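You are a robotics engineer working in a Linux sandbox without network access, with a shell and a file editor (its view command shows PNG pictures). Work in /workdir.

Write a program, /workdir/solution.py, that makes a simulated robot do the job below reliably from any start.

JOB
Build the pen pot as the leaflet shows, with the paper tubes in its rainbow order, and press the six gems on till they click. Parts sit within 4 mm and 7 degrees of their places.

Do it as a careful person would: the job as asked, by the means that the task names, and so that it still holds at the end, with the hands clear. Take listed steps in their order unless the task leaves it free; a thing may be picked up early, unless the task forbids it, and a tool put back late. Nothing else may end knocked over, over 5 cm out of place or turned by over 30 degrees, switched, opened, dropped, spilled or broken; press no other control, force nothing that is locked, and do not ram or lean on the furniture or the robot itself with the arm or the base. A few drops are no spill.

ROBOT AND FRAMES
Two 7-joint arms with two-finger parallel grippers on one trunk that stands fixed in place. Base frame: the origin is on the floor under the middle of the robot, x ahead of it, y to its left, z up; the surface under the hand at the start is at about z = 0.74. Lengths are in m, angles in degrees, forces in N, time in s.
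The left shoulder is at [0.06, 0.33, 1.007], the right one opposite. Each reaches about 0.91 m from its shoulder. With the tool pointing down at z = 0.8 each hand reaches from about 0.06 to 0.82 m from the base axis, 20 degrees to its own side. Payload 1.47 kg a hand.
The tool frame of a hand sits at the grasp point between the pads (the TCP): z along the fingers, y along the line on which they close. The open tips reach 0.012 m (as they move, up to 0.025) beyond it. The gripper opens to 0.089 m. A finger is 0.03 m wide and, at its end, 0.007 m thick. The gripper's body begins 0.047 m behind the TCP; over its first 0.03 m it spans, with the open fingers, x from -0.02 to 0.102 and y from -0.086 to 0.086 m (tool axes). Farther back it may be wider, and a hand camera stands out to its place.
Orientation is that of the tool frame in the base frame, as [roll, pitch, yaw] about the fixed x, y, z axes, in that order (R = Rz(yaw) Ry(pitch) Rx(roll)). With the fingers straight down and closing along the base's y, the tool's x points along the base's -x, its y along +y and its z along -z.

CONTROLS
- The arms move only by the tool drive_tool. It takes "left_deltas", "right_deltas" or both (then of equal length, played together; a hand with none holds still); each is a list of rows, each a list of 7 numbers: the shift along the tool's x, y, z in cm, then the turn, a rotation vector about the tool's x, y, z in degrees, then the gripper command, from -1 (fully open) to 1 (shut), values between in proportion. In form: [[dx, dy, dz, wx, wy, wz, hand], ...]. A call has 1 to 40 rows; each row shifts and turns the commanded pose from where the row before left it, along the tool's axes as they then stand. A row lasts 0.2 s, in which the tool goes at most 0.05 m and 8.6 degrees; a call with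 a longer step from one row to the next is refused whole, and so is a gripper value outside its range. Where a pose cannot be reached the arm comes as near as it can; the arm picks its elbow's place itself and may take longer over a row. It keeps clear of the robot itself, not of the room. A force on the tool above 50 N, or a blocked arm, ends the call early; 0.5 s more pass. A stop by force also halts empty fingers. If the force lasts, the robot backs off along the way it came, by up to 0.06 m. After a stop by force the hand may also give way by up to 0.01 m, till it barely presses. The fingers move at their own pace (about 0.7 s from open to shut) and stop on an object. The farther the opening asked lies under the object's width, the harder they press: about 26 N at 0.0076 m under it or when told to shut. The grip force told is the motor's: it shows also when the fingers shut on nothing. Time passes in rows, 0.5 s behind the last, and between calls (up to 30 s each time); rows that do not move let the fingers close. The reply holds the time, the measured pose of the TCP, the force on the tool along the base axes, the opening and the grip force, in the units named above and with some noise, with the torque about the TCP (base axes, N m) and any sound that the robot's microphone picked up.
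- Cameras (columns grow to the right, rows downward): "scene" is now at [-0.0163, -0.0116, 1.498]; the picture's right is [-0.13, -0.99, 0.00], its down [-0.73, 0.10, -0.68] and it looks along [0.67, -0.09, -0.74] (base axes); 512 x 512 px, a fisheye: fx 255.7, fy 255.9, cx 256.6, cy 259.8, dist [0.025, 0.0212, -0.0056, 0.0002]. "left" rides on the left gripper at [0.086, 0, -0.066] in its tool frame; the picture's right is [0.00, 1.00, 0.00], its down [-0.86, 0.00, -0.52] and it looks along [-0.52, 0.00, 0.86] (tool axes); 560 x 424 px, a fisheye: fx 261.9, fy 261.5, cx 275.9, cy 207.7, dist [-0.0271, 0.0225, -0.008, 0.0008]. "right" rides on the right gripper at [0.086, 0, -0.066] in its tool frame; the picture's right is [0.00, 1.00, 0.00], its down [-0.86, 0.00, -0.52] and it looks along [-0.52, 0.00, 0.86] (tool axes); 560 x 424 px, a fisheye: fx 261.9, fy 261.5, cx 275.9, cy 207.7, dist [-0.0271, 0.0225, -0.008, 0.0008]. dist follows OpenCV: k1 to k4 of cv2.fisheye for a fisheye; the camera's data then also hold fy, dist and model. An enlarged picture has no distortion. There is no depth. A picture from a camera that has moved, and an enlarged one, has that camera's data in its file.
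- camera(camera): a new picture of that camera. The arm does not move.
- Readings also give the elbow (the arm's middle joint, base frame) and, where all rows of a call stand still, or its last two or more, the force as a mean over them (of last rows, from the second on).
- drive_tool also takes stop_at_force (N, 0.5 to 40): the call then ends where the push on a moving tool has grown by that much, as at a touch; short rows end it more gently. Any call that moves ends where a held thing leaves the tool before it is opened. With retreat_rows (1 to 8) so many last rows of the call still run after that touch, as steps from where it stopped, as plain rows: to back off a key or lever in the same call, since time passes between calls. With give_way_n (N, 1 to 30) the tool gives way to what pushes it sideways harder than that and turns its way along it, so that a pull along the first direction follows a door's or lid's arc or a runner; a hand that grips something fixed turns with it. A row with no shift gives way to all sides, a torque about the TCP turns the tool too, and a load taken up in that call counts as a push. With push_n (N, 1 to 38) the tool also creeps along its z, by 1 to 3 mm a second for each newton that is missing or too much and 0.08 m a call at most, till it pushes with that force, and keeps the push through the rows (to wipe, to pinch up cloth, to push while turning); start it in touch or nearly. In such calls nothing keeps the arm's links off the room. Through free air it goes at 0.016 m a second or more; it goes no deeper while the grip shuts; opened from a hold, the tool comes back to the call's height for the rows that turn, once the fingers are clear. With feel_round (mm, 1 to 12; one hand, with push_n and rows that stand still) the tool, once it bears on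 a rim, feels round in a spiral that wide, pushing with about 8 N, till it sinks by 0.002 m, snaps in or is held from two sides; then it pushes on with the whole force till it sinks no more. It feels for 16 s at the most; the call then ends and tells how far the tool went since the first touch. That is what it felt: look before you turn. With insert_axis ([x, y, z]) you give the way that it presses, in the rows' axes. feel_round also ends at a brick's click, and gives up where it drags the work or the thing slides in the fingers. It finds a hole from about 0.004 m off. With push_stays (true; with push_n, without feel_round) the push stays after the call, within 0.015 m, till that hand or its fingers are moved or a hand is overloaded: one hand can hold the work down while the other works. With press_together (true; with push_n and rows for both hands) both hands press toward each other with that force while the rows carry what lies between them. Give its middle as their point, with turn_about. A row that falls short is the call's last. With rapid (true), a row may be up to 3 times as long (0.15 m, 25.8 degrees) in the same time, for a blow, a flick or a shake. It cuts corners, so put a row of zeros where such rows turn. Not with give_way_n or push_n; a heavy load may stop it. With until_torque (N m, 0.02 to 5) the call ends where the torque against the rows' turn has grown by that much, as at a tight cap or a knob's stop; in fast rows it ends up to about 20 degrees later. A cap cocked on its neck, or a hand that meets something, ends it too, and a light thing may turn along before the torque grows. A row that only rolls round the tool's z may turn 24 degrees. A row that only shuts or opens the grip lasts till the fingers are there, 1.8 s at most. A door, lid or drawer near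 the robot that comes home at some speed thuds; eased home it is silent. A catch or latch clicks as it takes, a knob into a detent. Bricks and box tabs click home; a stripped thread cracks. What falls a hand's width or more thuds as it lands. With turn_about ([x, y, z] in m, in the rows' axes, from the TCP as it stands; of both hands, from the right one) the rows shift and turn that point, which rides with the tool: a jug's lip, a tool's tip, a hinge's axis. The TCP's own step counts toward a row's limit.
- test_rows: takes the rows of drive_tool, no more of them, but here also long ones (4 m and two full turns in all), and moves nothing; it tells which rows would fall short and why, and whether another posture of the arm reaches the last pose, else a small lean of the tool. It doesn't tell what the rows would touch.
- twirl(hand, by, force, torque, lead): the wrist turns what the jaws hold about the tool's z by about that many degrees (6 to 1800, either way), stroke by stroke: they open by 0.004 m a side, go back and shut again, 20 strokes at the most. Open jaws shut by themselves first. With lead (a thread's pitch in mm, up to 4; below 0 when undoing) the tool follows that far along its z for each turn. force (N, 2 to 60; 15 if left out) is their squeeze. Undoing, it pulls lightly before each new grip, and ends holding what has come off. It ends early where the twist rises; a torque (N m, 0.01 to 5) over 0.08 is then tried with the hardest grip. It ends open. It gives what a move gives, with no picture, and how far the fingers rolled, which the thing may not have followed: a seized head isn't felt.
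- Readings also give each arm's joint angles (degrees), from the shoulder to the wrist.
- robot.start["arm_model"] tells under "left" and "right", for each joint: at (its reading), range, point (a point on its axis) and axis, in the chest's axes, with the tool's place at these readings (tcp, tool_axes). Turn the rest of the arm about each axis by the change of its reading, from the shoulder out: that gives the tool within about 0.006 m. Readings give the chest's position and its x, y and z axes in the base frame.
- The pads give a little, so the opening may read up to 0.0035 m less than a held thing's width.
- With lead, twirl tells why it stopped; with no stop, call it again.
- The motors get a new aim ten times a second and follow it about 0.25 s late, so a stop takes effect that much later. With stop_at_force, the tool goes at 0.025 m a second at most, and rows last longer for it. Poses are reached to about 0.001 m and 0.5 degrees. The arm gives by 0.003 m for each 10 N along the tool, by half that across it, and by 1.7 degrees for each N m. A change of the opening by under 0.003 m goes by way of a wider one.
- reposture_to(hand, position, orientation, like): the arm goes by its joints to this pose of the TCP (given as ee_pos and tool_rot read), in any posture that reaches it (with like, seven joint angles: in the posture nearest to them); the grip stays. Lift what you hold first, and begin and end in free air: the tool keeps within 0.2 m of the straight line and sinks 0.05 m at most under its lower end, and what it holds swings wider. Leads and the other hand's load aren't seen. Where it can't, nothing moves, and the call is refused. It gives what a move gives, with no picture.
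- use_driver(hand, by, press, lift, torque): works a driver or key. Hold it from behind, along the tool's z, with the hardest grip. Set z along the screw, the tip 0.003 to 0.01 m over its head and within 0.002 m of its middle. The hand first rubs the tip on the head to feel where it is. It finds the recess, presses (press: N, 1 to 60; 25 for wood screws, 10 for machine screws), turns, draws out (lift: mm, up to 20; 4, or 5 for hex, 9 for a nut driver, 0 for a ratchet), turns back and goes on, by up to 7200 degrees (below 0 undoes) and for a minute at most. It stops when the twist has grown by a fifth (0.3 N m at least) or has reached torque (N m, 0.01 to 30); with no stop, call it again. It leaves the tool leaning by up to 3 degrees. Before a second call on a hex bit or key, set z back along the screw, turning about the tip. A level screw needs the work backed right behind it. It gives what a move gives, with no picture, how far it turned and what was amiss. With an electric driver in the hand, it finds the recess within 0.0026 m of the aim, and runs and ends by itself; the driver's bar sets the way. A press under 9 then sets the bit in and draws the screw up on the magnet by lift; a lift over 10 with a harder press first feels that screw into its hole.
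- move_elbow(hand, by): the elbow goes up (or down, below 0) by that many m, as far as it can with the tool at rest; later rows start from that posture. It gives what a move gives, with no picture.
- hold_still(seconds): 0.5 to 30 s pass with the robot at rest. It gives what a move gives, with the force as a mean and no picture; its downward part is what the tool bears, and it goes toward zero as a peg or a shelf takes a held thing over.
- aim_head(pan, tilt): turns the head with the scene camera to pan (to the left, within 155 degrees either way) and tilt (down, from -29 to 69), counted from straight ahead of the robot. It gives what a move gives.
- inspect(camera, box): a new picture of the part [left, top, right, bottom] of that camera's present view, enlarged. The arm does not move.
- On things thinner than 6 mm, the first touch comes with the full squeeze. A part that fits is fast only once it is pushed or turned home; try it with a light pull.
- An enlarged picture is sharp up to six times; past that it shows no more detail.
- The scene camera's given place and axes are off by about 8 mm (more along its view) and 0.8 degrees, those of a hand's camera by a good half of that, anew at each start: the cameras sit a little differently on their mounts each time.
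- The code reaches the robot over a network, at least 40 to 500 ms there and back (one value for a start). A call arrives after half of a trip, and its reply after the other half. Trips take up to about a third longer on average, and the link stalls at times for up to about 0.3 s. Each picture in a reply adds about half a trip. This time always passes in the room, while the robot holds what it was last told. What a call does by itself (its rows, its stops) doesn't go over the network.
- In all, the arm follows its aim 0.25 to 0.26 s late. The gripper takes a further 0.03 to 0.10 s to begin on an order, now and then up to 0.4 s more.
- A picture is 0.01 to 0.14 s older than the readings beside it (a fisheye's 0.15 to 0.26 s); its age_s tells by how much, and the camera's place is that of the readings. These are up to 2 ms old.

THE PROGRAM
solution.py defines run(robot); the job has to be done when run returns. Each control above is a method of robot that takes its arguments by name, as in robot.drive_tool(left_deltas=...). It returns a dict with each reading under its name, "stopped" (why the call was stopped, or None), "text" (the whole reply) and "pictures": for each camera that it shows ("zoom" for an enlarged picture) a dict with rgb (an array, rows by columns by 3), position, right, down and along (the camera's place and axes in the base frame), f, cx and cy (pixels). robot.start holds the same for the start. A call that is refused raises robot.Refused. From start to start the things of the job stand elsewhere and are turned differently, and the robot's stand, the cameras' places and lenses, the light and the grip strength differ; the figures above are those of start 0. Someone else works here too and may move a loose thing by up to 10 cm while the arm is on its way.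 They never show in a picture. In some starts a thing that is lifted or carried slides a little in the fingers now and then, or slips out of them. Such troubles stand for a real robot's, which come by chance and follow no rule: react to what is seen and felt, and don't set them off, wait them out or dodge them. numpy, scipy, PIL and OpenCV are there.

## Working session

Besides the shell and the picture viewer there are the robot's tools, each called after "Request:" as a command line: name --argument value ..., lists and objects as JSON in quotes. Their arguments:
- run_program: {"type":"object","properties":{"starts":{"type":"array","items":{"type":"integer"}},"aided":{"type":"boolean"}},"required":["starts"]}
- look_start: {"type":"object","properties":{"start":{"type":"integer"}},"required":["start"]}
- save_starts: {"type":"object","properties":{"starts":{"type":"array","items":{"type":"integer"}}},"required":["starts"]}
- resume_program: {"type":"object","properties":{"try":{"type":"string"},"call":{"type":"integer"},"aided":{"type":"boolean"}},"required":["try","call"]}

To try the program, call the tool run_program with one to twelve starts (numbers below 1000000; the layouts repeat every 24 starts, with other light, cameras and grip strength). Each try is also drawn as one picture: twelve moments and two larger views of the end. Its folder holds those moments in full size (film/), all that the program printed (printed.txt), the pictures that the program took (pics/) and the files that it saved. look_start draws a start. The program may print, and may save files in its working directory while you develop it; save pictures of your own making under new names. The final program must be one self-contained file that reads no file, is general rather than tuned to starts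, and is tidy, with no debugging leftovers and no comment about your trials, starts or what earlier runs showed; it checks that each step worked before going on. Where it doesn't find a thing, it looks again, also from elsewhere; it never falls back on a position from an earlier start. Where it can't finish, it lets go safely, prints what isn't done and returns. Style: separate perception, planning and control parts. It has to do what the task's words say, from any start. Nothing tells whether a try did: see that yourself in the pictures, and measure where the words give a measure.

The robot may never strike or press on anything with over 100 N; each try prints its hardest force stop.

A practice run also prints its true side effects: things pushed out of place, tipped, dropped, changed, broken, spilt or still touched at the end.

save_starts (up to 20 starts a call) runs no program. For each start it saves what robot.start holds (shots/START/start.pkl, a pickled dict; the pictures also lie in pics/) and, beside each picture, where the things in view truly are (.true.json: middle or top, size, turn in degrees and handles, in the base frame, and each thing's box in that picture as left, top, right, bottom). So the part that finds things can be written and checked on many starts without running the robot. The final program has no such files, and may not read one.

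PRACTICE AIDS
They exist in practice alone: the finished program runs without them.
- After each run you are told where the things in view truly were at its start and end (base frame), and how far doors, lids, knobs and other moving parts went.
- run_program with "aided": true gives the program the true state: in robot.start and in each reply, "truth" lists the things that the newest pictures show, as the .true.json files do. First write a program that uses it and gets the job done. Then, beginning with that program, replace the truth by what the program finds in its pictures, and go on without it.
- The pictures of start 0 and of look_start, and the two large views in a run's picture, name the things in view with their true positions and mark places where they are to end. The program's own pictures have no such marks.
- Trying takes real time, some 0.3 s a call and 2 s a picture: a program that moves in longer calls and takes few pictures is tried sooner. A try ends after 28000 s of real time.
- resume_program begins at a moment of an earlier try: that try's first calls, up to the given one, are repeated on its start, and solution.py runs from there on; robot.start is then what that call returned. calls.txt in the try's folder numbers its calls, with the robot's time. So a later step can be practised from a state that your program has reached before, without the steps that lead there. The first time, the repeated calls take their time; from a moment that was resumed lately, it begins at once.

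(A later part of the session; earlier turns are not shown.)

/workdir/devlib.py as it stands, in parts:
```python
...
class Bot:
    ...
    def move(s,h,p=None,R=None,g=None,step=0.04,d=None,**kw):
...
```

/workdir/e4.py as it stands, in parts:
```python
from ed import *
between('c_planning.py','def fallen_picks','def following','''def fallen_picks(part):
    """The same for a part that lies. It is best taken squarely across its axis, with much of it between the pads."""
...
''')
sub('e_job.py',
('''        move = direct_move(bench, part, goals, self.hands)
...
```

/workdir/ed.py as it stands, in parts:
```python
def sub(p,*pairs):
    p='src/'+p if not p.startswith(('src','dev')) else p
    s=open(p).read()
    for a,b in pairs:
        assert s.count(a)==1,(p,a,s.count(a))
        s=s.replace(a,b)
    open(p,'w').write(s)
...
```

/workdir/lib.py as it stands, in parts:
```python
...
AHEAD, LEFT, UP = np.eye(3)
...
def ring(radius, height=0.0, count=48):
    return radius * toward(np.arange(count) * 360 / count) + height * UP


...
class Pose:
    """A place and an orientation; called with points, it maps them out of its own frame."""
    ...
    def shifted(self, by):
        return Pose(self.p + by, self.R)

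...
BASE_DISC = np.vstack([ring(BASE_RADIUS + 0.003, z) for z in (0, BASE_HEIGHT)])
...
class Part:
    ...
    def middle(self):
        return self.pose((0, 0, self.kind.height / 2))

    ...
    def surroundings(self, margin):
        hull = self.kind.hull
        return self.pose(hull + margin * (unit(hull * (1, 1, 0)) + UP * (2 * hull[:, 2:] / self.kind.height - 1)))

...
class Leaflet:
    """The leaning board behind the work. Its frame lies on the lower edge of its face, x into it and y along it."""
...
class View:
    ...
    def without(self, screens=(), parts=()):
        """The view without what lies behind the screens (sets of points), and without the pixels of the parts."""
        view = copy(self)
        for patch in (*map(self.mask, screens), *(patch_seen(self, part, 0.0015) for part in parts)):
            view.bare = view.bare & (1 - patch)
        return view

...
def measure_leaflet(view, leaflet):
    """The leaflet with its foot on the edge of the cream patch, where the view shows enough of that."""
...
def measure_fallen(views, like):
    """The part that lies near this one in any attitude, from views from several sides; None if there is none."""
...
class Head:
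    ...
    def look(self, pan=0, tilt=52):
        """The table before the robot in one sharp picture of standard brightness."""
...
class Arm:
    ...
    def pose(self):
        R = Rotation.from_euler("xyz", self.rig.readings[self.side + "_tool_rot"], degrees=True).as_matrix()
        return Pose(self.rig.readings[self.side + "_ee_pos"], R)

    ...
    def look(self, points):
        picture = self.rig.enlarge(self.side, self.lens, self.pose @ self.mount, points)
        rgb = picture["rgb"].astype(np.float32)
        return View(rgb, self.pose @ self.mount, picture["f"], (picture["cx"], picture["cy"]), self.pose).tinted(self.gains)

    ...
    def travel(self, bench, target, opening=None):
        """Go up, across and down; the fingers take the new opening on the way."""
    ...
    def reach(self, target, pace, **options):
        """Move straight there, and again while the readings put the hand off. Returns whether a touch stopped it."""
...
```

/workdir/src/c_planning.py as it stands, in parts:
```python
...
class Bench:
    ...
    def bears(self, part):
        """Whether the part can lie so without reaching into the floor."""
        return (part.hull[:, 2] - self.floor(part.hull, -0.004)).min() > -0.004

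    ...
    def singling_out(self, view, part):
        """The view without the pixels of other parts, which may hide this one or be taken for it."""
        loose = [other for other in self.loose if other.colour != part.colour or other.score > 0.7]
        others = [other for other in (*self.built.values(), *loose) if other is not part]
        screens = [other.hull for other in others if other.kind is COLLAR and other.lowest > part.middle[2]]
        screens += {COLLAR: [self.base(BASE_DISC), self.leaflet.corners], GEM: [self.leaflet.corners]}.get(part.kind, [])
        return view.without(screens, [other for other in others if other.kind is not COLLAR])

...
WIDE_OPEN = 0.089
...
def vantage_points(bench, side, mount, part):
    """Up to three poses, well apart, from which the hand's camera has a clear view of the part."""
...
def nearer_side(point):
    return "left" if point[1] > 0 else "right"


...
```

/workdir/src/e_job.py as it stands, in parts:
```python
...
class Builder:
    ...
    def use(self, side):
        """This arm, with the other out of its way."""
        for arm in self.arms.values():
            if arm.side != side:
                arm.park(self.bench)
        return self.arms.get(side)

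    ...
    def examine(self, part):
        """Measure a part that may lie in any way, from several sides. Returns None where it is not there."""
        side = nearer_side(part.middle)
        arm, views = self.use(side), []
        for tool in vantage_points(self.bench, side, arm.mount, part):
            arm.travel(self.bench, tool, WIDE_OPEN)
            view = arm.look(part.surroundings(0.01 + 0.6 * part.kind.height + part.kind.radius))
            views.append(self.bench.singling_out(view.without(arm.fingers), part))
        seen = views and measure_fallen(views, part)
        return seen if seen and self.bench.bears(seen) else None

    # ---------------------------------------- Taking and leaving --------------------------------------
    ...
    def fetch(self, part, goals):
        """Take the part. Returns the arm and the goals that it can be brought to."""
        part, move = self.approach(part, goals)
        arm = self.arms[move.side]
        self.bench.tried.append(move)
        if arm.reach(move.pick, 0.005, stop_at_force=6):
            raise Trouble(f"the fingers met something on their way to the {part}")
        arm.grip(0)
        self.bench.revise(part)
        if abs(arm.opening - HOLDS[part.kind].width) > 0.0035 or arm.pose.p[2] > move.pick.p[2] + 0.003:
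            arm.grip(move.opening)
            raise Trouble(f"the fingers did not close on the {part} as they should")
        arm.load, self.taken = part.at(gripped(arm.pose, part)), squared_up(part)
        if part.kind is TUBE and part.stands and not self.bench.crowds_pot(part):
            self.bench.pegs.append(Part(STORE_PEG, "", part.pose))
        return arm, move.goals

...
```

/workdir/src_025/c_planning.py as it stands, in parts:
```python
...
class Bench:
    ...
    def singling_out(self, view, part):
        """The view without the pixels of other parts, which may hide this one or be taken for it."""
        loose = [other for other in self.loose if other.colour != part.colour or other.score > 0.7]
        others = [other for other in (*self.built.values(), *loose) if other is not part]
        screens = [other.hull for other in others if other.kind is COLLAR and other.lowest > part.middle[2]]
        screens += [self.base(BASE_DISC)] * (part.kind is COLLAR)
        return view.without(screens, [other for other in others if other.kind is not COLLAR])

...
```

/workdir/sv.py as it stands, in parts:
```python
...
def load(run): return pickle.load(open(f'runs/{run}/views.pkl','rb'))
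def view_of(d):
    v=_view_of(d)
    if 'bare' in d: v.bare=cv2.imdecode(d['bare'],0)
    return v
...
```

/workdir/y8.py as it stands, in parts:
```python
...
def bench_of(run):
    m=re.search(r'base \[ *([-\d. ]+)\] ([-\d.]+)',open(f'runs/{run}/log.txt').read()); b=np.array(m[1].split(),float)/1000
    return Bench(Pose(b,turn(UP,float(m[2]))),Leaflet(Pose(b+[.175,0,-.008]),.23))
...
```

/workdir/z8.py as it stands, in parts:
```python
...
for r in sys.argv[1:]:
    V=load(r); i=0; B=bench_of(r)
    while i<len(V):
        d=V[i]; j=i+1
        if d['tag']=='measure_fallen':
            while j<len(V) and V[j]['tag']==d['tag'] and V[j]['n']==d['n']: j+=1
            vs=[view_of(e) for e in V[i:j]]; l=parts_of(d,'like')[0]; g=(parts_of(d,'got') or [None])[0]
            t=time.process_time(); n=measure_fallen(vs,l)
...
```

View /workdir/v/b.png

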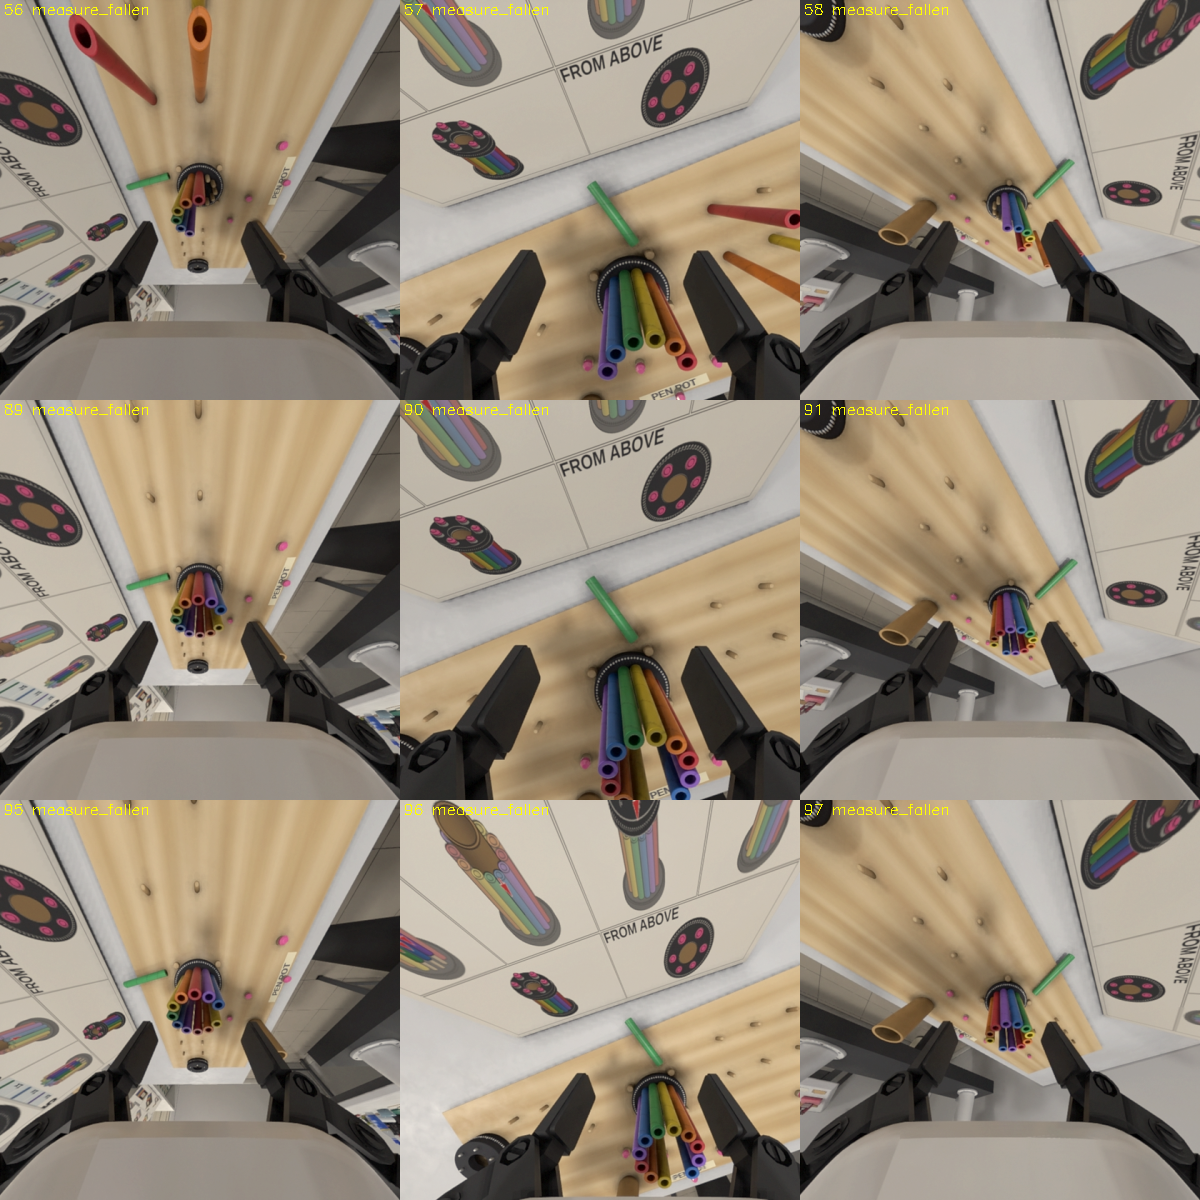

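```bash
cd /workdir; python - <<'E'
from ed import *
sub('c_planning.py',
('''        screens += {COLLAR: [self.base(BASE_DISC), self.leaflet.corners], GEM: [self.leaflet.corners]}.get(part.kind, [])
''','''        screens += [self.base(BASE_DISC)] * (part.kind is COLLAR)
'''))
sub('e_job.py',
('''        side = nearer_side(part.middle)
        arm, views = self.use(side), []
        for tool in vantage_points(self.bench, side, arm.mount, part):
            arm.travel(self.bench, tool, WIDE_OPEN)
            view = arm.look(part.surroundings(0.01 + 0.6 * part.kind.height + part.kind.radius))
            views.append(self.bench.singling_out(view.without(arm.fingers), part))
        seen = views and measure_fallen(views, part)
        return seen if seen and self.bench.bears(seen) else None
''','''        bench, arm, views = self.bench, self.use(nearer_side(part.middle)), []
        around = part.middle + ring(0.02 + part.kind.radius + 0.7 * part.kind.height, part.lowest - part.middle[2])
        for tool in vantage_points(bench, arm.side, arm.mount, part):
            arm.travel(bench, tool, WIDE_OPEN)
            view = arm.look(np.vstack([around, part.hull]))
            views.append(bench.singling_out(view.without([bench.leaflet.corners, *arm.fingers]), part))
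        seen = views and measure_fallen(views, part)
        return seen if seen and bench.bears(seen) else None
'''),
('''        if arm.reach(move.pick, 0.005, stop_at_force=6):
''','''        if arm.reach(move.pick, 0.005, stop_at_force=6) and np.linalg.norm(arm.pose.p - move.pick.p) > 0.002:
'''))
s=open('z8.py').read()
s=s.replace("V=load(r); i=0; B=bench_of(r)","""V=load(r); i=0; B=bench_of(r)
    try: S=pickle.load(open(f'runs/{r}/states.pkl','rb')); d=S[min(S)]; L=Leaflet(Pose(*d['leaf'][:2]).shifted(.006*UP*(r<'026')),d['leaf'][2])
    except FileNotFoundError: L=None
    for e in V[12:40]:
        if L and e['tag']=='notice' and e['tool']: L=measure_leaflet(view_of(e),L)""").replace("vs=[view_of(e) for","vs=[view_of(e).without([L.corners] if L else []) for")
open('z8.py','w').write(s)
E
./build.sh; (python z8.py 025_start9 025_start10 > v/c1.txt & python z8.py 025_start31 025_start32 023_start3 023_start7 > v/c2.txt; wait); cat v/c1.txt v/c2.txt | cut -c1-170
```

```text
025_start9 56 green tube None -> [803.6  29.3 753.7] tilt 89 hd -166 sc 0.87 3.3s
025_start9 75 green tube [803.8  29.5 754.5] tilt 89 hd -166 sc 0.84 -> [803.8  29.5 754.6] tilt 89 hd -166 sc 0.84 3.4s
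025_start9 89 green tube None -> [803.9  29.4 753.9] tilt 89 hd -166 sc 0.88 3.2s
025_start9 95 green tube None -> [803.7  29.4 753.9] tilt 89 hd -166 sc 0.88 3.4s
025_start9 109 green tube [803.9  29.4 753.9] tilt 90 hd -166 sc 0.84 -> [803.8  29.4 754.2] tilt 90 hd -166 sc 0.83 3.6s
025_start9 115 green tube None -> [803.8  29.3 754. ] tilt 89 hd -166 sc 0.88 3.3s
025_start9 121 green tube None -> [803.7  29.2 753.7] tilt 89 hd -166 sc 0.87 3.6s
025_start9 135 green tube [811.8  29.5 732.9] tilt 52 hd 19 sc 0.52 -> [803.6  29.4 754.5] tilt 89 hd -166 sc 0.86 3.7s
025_start9 142 green tube [803.8  29.4 754.1] tilt 89 hd -166 sc 0.85 -> [803.8  29.5 754.2] tilt 89 hd -166 sc 0.85 3.7s
025_start9 148 green tube None -> [803.7  29.4 753.7] tilt 90 hd -166 sc 0.89 3.5s
025_start9 155 green tube [803.9  29.3 753.7] tilt 90 hd -166 sc 0.84 -> [803.9  29.3 753.7] tilt 90 hd -166 sc 0.84 3.4s
025_start9 161 green tube None -> [803.6  29.2 753.8] tilt 89 hd -166 sc 0.87 3.5s
025_start9 167 green tube None -> [803.8  29.5 753.7] tilt 90 hd -166 sc 0.88 3.6s
025_start9 174 green tube [803.5  29.4 754.3] tilt 89 hd -166 sc 0.83 -> [803.5  29.4 754.2] tilt 89 hd -166 sc 0.83 3.0s
025_start10 91 gem [ 658.5 -196.2  755. ] tilt 90 hd 118 sc 0.88 -> [ 658.5 -196.2  755. ] tilt 90 hd 118 sc 0.86 4.3s
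025_start31 54 yellow tube [ 559.  -312.1  753.7] tilt 90 hd 108 sc 0.82 -> [ 559.  -312.1  753.7] tilt 90 hd 108 sc 0.82 3.8s
025_start31 60 yellow tube [ 425.8 -104.2  754. ] tilt 90 hd 90 sc 0.84 -> [ 425.8 -104.2  754. ] tilt 90 hd 90 sc 0.85 3.4s
025_start31 101 gem None -> None 3.9s
025_start31 125 gem [670.7 -95.1 755.1] tilt 90 hd 135 sc 0.88 -> [670.7 -95.1 755.1] tilt 90 hd 135 sc 0.88 4.2s
025_start31 142 gem [480.8  -1.3 755.1] tilt 90 hd -100 sc 0.87 -> [480.8  -1.2 755.2] tilt 90 hd -100 sc 0.88 4.0s
025_start31 148 gem [466.6  96.7 755.5] tilt 90 hd -106 sc 0.85 -> [466.5  96.7 755.6] tilt 90 hd -106 sc 0.85 4.2s
025_start32 44 purple tube [529.1 262.5 755.2] tilt 90 hd -106 sc 0.84 -> [529.1 262.5 755.2] tilt 90 hd -106 sc 0.84 2.3s
025_start32 49 purple tube [ 445.3 -179.2  754.5] tilt 90 hd 70 sc 0.90 -> [ 445.3 -179.2  754.5] tilt 90 hd -110 sc 0.90 3.5s
025_start32 83 purple tube [633.   10.4 754.4] tilt 90 hd 63 sc 0.91 -> [633.   10.4 754.4] tilt 90 hd 63 sc 0.90 3.2s
025_start32 130 gem [686.1 -41.8 746.4] tilt 4 hd 116 sc 0.79 -> [686.  -41.8 746.4] tilt 3 hd 105 sc 0.78 4.1s
025_start32 135 gem None -> None 3.8s
025_start32 141 gem None -> [ 703.2 -192.5  746.8] tilt 145 hd -155 sc 0.91 4.1s
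025_start32 146 gem [686.4 -42.1 746. ] tilt 6 hd 129 sc 0.79 -> [686.4 -42.1 746. ] tilt 6 hd 128 sc 0.79 4.2s
025_start32 151 gem [686.4 -42.  746. ] tilt 6 hd 140 sc 0.78 -> [686.4 -42.  746. ] tilt 6 hd 142 sc 0.78 3.6s
025_start32 156 gem [686.4 -41.9 746.3] tilt 2 hd 145 sc 0.77 -> [686.4 -42.  746.2] tilt 5 hd 130 sc 0.79 4.3s
025_start32 161 gem [686.1 -41.6 746.3] tilt 2 hd -70 sc 0.80 -> [686.1 -41.6 746.3] tilt 1 hd -107 sc 0.81 4.1s
025_start32 166 gem [686.2 -41.9 746.3] tilt 5 hd 132 sc 0.83 -> [686.2 -41.9 746.3] tilt 5 hd 133 sc 0.83 4.1s
025_start32 171 gem None -> None 4.2s
025_start32 187 gem None -> [ 703.1 -192.5  746.6] tilt 144 hd -155 sc 0.92 4.6s
025_start32 192 gem [686.2 -41.9 746.1] tilt 6 hd 133 sc 0.79 -> [686.2 -41.9 746.1] tilt 6 hd 133 sc 0.79 4.2s
025_start32 197 gem [686.1 -41.6 746.6] tilt 1 hd -43 sc 0.79 -> [686.2 -41.6 746.6] tilt 1 hd -120 sc 0.79 4.2s
023_start3 18 red tube [719.4   1.9 770.5] tilt 18 hd 156 sc 0.27 -> [738.1  -6.4 771.8] tilt 68 hd 156 sc 0.81 3.2s
023_start3 25 red tube [764.2 -18.5 749.1] tilt 17 hd 137 sc 0.21 -> [738.3  -6.2 771.8] tilt 68 hd 156 sc 0.89 2.8s
023_start3 36 red tube [710.3 -45.  758. ] tilt 18 hd -74 sc 0.25 -> [712.6 -58.5 766.9] tilt 69 hd 96 sc 0.62 3.2s
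023_start3 43 red tube [716.6 -79.8 770.5] tilt 12 hd 54 sc 0.33 -> [715.8 -64.  775.5] tilt 57 hd 91 sc 0.69 3.4s
023_start3 50 red tube [710.  -44.8 757.7] tilt 18 hd -74 sc 0.24 -> [712.3 -57.2 766.6] tilt 75 hd 96 sc 0.90 3.8s
023_start3 56 red tube [712.3 -57.1 766.1] tilt 76 hd 96 sc 0.94 -> [723.2 -50.6 754.4] tilt 90 hd 160 sc 0.84 3.9s
023_start3 82 green tube [792.2  68.3 754.2] tilt 90 hd -20 sc 0.96 -> [792.2  68.3 754.2] tilt 90 hd -20 sc 0.96 3.4s
023_start3 100 red tube [708.9 -42.1 740. ] tilt 21 hd -163 sc 0.33 -> None 3.3s
023_start3 104 red tube [704.2 -40.9 735.7] tilt 37 hd 172 sc 0.11 -> [723.1 -50.8 754.4] tilt 90 hd -20 sc 0.94 2.3s
023_start3 110 red tube [710.9 -43.  741.6] tilt 22 hd -166 sc 0.30 -> None 3.7s
023_start3 114 red tube [710.1 -40.9 730.2] tilt 49 hd 173 sc 0.18 -> [722.9 -50.5 753.7] tilt 90 hd 160 sc 0.94 2.1s
023_start3 119 red tube [724.2 -57.4 754.4] tilt 89 hd -38 sc 0.89 -> [724.2 -57.4 754.5] tilt 89 hd -38 sc 0.87 3.7s
023_start3 129 red tube [724.2 -57.5 754. ] tilt 90 hd -38 sc 0.90 -> [724.2 -57.5 754. ] tilt 90 hd -38 sc 0.89 3.8s
023_start3 134 red tube [617.4 -54.6 754.3] tilt 90 hd 89 sc 0.91 -> [617.4 -54.6 754.3] tilt 90 hd 89 sc 0.91 3.5s
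023_start3 141 red tube [616.4 -54.6 754.2] tilt 90 hd -75 sc 0.86 -> [616.4 -54.7 754.2] tilt 90 hd -75 sc 0.86 3.4s
023_start3 156 green tube [ 577.5 -153.9  754.5] tilt 90 hd 91 sc 0.84 -> [ 577.5 -153.9  754.5] tilt 90 hd 91 sc 0.83 3.3s
023_start7 82 liner [500.1  37.6 769.4] tilt 90 hd -66 sc 0.66 -> [500.1  37.7 769.3] tilt 90 hd 114 sc 0.80 3.7s
023_start7 88 liner [464.4 147.7 769.4] tilt 90 hd -75 sc 0.74 -> [465.1 144.9 769.3] tilt 90 hd 105 sc 0.84 3.9s
023_start7 96 liner [465.7 145.5 792. ] tilt 180 hd 102 sc 0.82 -> [465.7 145.5 794.5] tilt 180 hd 68 sc 0.78 3.8s
023_start7 101 liner [464.  140.9 769.3] tilt 91 hd -90 sc 0.67 -> [464.1 141.2 769.4] tilt 90 hd 90 sc 0.78 3.9s
023_start7 108 liner [464.7 144.8 792.3] tilt 180 hd 115 sc 0.78 -> [464.7 144.8 794.8] tilt 180 hd 13 sc 0.72 4.0s
023_start7 114 liner [467.  147.2 768.3] tilt 90 hd 45 sc 0.70 -> [467.  147.2 768.4] tilt 90 hd -135 sc 0.86 4.1s
023_start7 122 liner [464.3 145.3 791.9] tilt 180 hd 82 sc 0.78 -> [464.4 145.2 794.6] tilt 180 hd 18 sc 0.78 3.3s
023_start7 129 liner [471.4 150.2 769.4] tilt 90 hd 39 sc 0.65 -> [471.2 150.1 769.2] tilt 90 hd -141 sc 0.82 3.5s
023_start7 137 liner [ 425.8 -305.9  791.8] tilt 0 hd -59 sc 0.69 -> [ 425.8 -305.8  794.5] tilt 180 hd 71 sc 0.76 3.5s
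023_start7 162 gem [490.4 -27.  754.8] tilt 1 hd 137 sc 0.81 -> [490.4 -27.  754.8] tilt 1 hd 135 sc 0.81 4.0s
023_start7 189 gem None -> None 4.3s
023_start7 196 gem None -> None 4.3s
023_start7 203 gem [540.9 -36.9 841.9] tilt 108 hd 130 sc 0.39 -> None 4.1s
```

```bash
cd /workdir && ls && cat build.sh && wc -l src/* && ls runs | tail -20
```

```text
build.sh
cal1.py
cal_0.npy
cal_2.npy
cov.py
dev.py
devlib.py
drop.py
e1.py
e2.py
e3.py
e4.py
ed.py
fl.sh
gemviews.pkl
geo.py
jt.py
kin.py
lg.sh
lib.py
lib_old.py
mk.sh
mont.py
o1.txt
o2.txt
pics
probe.py
probe_tw.py
q.py
res.py
runs
shots
showlog.py
solution.py
src
src_020
src_022
src_023
src_025
start0
sv.py
t1.py
t10.py
t11.py
t12.py
t13.py
t14.py
t2.py
t3.py
t4.py
t5.py
t6.py
t7.py
t8.py
t9.py
test_cal.py
test_close.py
test_held.py
test_plan.py
test_survey.py
tl.py
v
w1.py
w2.py
w3.py
w4.py
x1.py
x2.py
x3.py
x4.py
x5.py
x6.py
x7.py
y1.py
y2.py
y3.py
y4.py
y5.py
y6.py
y7.py
y8.py
y9.py
z1.py
z2.py
z3.py
z4.py
z5.py
z6.py
z7.py
z8.py
z9.py
#!/bin/bash
# build.sh [extra dev files...] -> solution.py ; lib.py is the bare program
cd /workdir; cat src/[a-e]_*.py > lib.py; cat lib.py "$@" > solution.py
   237 src/a_kit.py
   706 src/b_perception.py
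   586 src/c_planning.py
   208 src/d_control.py
   395 src/e_job.py
  2132 total
020_start4
020_start6
020_start8
020_start9
021_start9
022_start0
022_start11
022_start2
022_start4
023_start1
023_start3
023_start7
023_start8
024_start7
025_start10
025_start31
025_start32
025_start9
026_start0
027_start0
```

```bash
cd /workdir && cat src/a_kit.py
```

```text
"""Build the pen pot: twelve paper tubes in rainbow order, the liner, the collar and six gems.

The head camera finds the parts, the hand cameras measure them. Every part is looked at before it is
gripped, again in the hand, and once more in its place. Lengths are in m and angles in degrees.

Sections: geometry, the kit, perception, planning, control, the job.
"""
import math
from collections import Counter
from contextlib import suppress
from copy import copy
from dataclasses import dataclass, replace
from functools import cached_property, lru_cache
from itertools import combinations, product

import cv2
import numpy as np
from scipy.spatial.transform import Rotation

# ======================================================================================================
# Geometry
# ======================================================================================================

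AHEAD, LEFT, UP = np.eye(3)


def unit(v):
    return v / (np.linalg.norm(v, axis=-1, keepdims=True) + 1e-12)


def dot(a, b):
    return np.sum(a * b, axis=-1, keepdims=True)


def wrap(angle, period=360):
    return (angle + period / 2) % period - period / 2


def turn(axis, angle):
    return cv2.Rodrigues(np.radians(angle) * np.asarray(axis, float))[0]


def turn_between(R, S):
    """The rotation vector that takes orientation R to S, in R's own axes."""
    return Rotation.from_matrix(R.T @ S).as_rotvec(degrees=True)


def heading(v):
    return np.degrees(np.arctan2(v[..., 1], v[..., 0]))


def toward(angle):
    a = np.radians(angle)
    return np.stack([np.cos(a), np.sin(a), np.zeros_like(a)], -1)


def apart(a, b):
    """Distance as seen from above."""
    return np.linalg.norm((a - b)[..., :2], axis=-1)


def ring(radius, height=0.0, count=48):
    return radius * toward(np.arange(count) * 360 / count) + height * UP


def angle_between(a, b):
    return math.degrees(math.acos(np.clip(unit(a) @ unit(b), -1, 1)))


def tipped_to(axis):
    """The least rotation that takes the vertical to this axis."""
    return turn(toward(heading(axis) + 90), angle_between(axis, UP))


class Pose:
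    """A place and an orientation; called with points, it maps them out of its own frame."""

    def __init__(self, p=(0, 0, 0), R=np.eye(3)):
        self.p, self.R = np.array(p, float), np.array(R, float)

    def __call__(self, points):
        return np.asarray(points, float) @ self.R.T + self.p

    def __matmul__(self, other):
        return Pose(self(other.p), self.R @ other.R)

    def inverse(self):
        return Pose(-self.p @ self.R, self.R.T)

    def shifted(self, by):
        return Pose(self.p + by, self.R)

    def nudged(self, step, axes=np.eye(3), pivot=None):
        """Shifted by step[:3] along the axes and turned by step[3:] about them."""
        pivot = self.p if pivot is None else pivot
        spin = turn(axes @ step[3:], 1)
        return Pose(pivot + spin @ (self.p - pivot) + axes @ step[:3], spin @ self.R)

    @property
    def axis(self):
        return self.R[:, 2]

    @property
    def tilt(self):
        return angle_between(self.axis, UP)


# ======================================================================================================
# The kit
# ======================================================================================================

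@dataclass(frozen=True)
class Kind:
    """A round part. Its frame has the origin in the middle of its foot and z along its axis."""
    name: str
    radius: float
    height: float
    bore: float
    socket: float  # the radius of the hole in its foot
    profile: tuple  # (radius, height) of the circles that bound its outside, from the foot up

    @cached_property
    def hull(self):
        return np.vstack([ring(r, h, 24) for r, h in self.profile])

    @cached_property
    def shell(self):
        """Points all over its wall and top."""
        wall = [(self.radius, h) for h in np.linspace(0, self.height, 2 + int(self.height / 0.012))]
        top = [(r, self.height) for r in np.arange(self.bore, self.radius - 0.004, 0.008)]
        return np.vstack([ring(r, h, 6 + int(r / 0.0015)) for r, h in wall + top])


TUBE = Kind("tube", 0.007, 0.095, 0.00415, 0.00415, ((0.007, 0), (0.007, 0.095)))
LINER = Kind("liner", 0.0215, 0.094, 0.018, 0.0, ((0.0175, 0), (0.0215, 0.006), (0.0215, 0.094)))
COLLAR = Kind("collar", 0.04375, 0.019, 0.0184, 0.0184, ((0.04375, 0), (0.04375, 0.019)))
GEM = Kind("gem", 0.007, 0.0125, 0.0, 0.0025, ((0.007, 0), (0.007, 0.0056), (0.007, 0.0089), (0.004, 0.0125)))
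STORE_PEG = Kind("peg", 0.0035, 0.020, 0.0, 0.0, ((0.0035, 0), (0.0035, 0.020)))
GEM_CUP, GEM_STONE = (np.vstack([ring(*circle, 24) for circle in GEM.profile[part]]) for part in np.s_[:2, 1:])
GEM_SOCKET = np.array([ring(GEM.socket, depth, 12) for depth in (0, 0.004)])

RAINBOW = ("red", "orange", "yellow", "green", "blue", "purple")
FIRST_PEG = -90  # the leaflet starts with red on the right and goes anticlockwise; a stud lines up with it
STEPS = [(TUBE, colour) for colour in RAINBOW * 2] + [(LINER, "brown"), (COLLAR, "black")] + [(GEM, "pink")] * 6
COLLAR_STEP = STEPS.index((COLLAR, "black"))

# Heights are above the mat; dowels hold the base in its place on it.
MAT_THICKNESS, MAT_BOUNDS = 0.008, np.array([(-0.19, -0.40), (0.13, 0.40)])
WALL = -0.62  # the table stands against a wall, this far to the side of the base
BASE_RADIUS, BASE_HEIGHT = 0.050, 0.012
BEAD_CIRCLE, BEAD_HEIGHT, BEAD_COUNT = 0.046, 0.0134, 72
PEG_CIRCLE, PEG_HEIGHT = 0.0296, 0.036
RING_HEIGHT = BASE_HEIGHT + TUBE.height
COLLAR_SEAT = RING_HEIGHT - 0.011
STUD_CIRCLE, STUD_HEIGHT = 0.0315, 0.0045
STUDS = ring(STUD_CIRCLE, COLLAR.height, 6)
STUD_GLINTS = STUDS + 0.003 * UP
COLLAR_TRIM = np.vstack([STUDS + STUD_HEIGHT * UP, *(ring(0.0447, z, 70) for z in np.linspace(0, COLLAR.height, 5))])
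BASE_DISC = np.vstack([ring(BASE_RADIUS + 0.003, z) for z in (0, BASE_HEIGHT)])
UNDER_COLLAR = np.vstack([ring(0.0447, z) for z in np.linspace(0, COLLAR_SEAT + COLLAR.height, 12)])
BASE_SHELL = np.vstack([ring(BASE_RADIUS, BASE_HEIGHT),
                        *(peg + ring(0.0035, PEG_HEIGHT, 6) for peg in ring(PEG_CIRCLE, 0, 12)),
                        *(dowel + ring(0.005, 0.009, 8) for dowel in ring(0.056, 0, 8)[1::2])])
MAT_RIM = np.vstack([np.linspace((x, y, 0), (u, v, 0), 150)
                     for (x, y), (u, v) in combinations(product(*MAT_BOUNDS.T), 2) if x == u or y == v])


@dataclass(eq=False)
class Part:
    kind: Kind
    colour: str
    pose: Pose
    score: float = 0.0  # how well the picture bears it out, 0 to 1

    @property
    def middle(self):
        return self.pose((0, 0, self.kind.height / 2))

    @property
    def top(self):
        return self.pose((0, 0, self.kind.height))

    @property
    def hull(self):
        return self.pose(self.kind.hull)

    @property
    def lowest(self):
        return self.hull[:, 2].min()

    @property
    def stands(self):
        return self.pose.tilt < 20

    def surroundings(self, margin):
        hull = self.kind.hull
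        return self.pose(hull + margin * (unit(hull * (1, 1, 0)) + UP * (2 * hull[:, 2:] / self.kind.height - 1)))

    def at(self, pose):
        return replace(self, pose=pose)

    def end_for_end(self):
        return self.at(self.pose @ Pose(self.kind.height * UP, turn(LEFT, 180)))

    def __str__(self):
        return f"{self.colour} tube" if self.kind is TUBE else self.kind.name


def part_about(kind, colour, middle, axis, score=0.0):
    return Part(kind, colour, Pose(middle - axis * kind.height / 2, tipped_to(axis)), score)


def rest_height(kind, axis):
    """How high the middle of such a part lies over a flat floor, with its axis pointing this way."""
    return -part_about(kind, "", np.zeros(3), axis).lowest


@dataclass
class Leaflet:
    """The leaning board behind the work. Its frame lies on the lower edge of its face, x into it and y along it."""
    foot: Pose
    half_width: float
    SLOPE, HEIGHT, OVER_TABLE = math.tan(math.radians(29)), 0.28, 0.006

    def clearance(self, points):
        x, y, z = np.moveaxis(self.foot.inverse()(points), -1, 0)
        before = (z * self.SLOPE - x) / math.hypot(1, self.SLOPE)
        return np.max([before, -x, np.abs(y) - self.half_width, z - self.HEIGHT], axis=0)

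    @property
    def corners(self):
        return self.foot([(z * self.SLOPE, y * self.half_width, z) for y in (-1, 1) for z in (0.003, self.HEIGHT)])


class Trouble(Exception):
    """A step did not work."""
```

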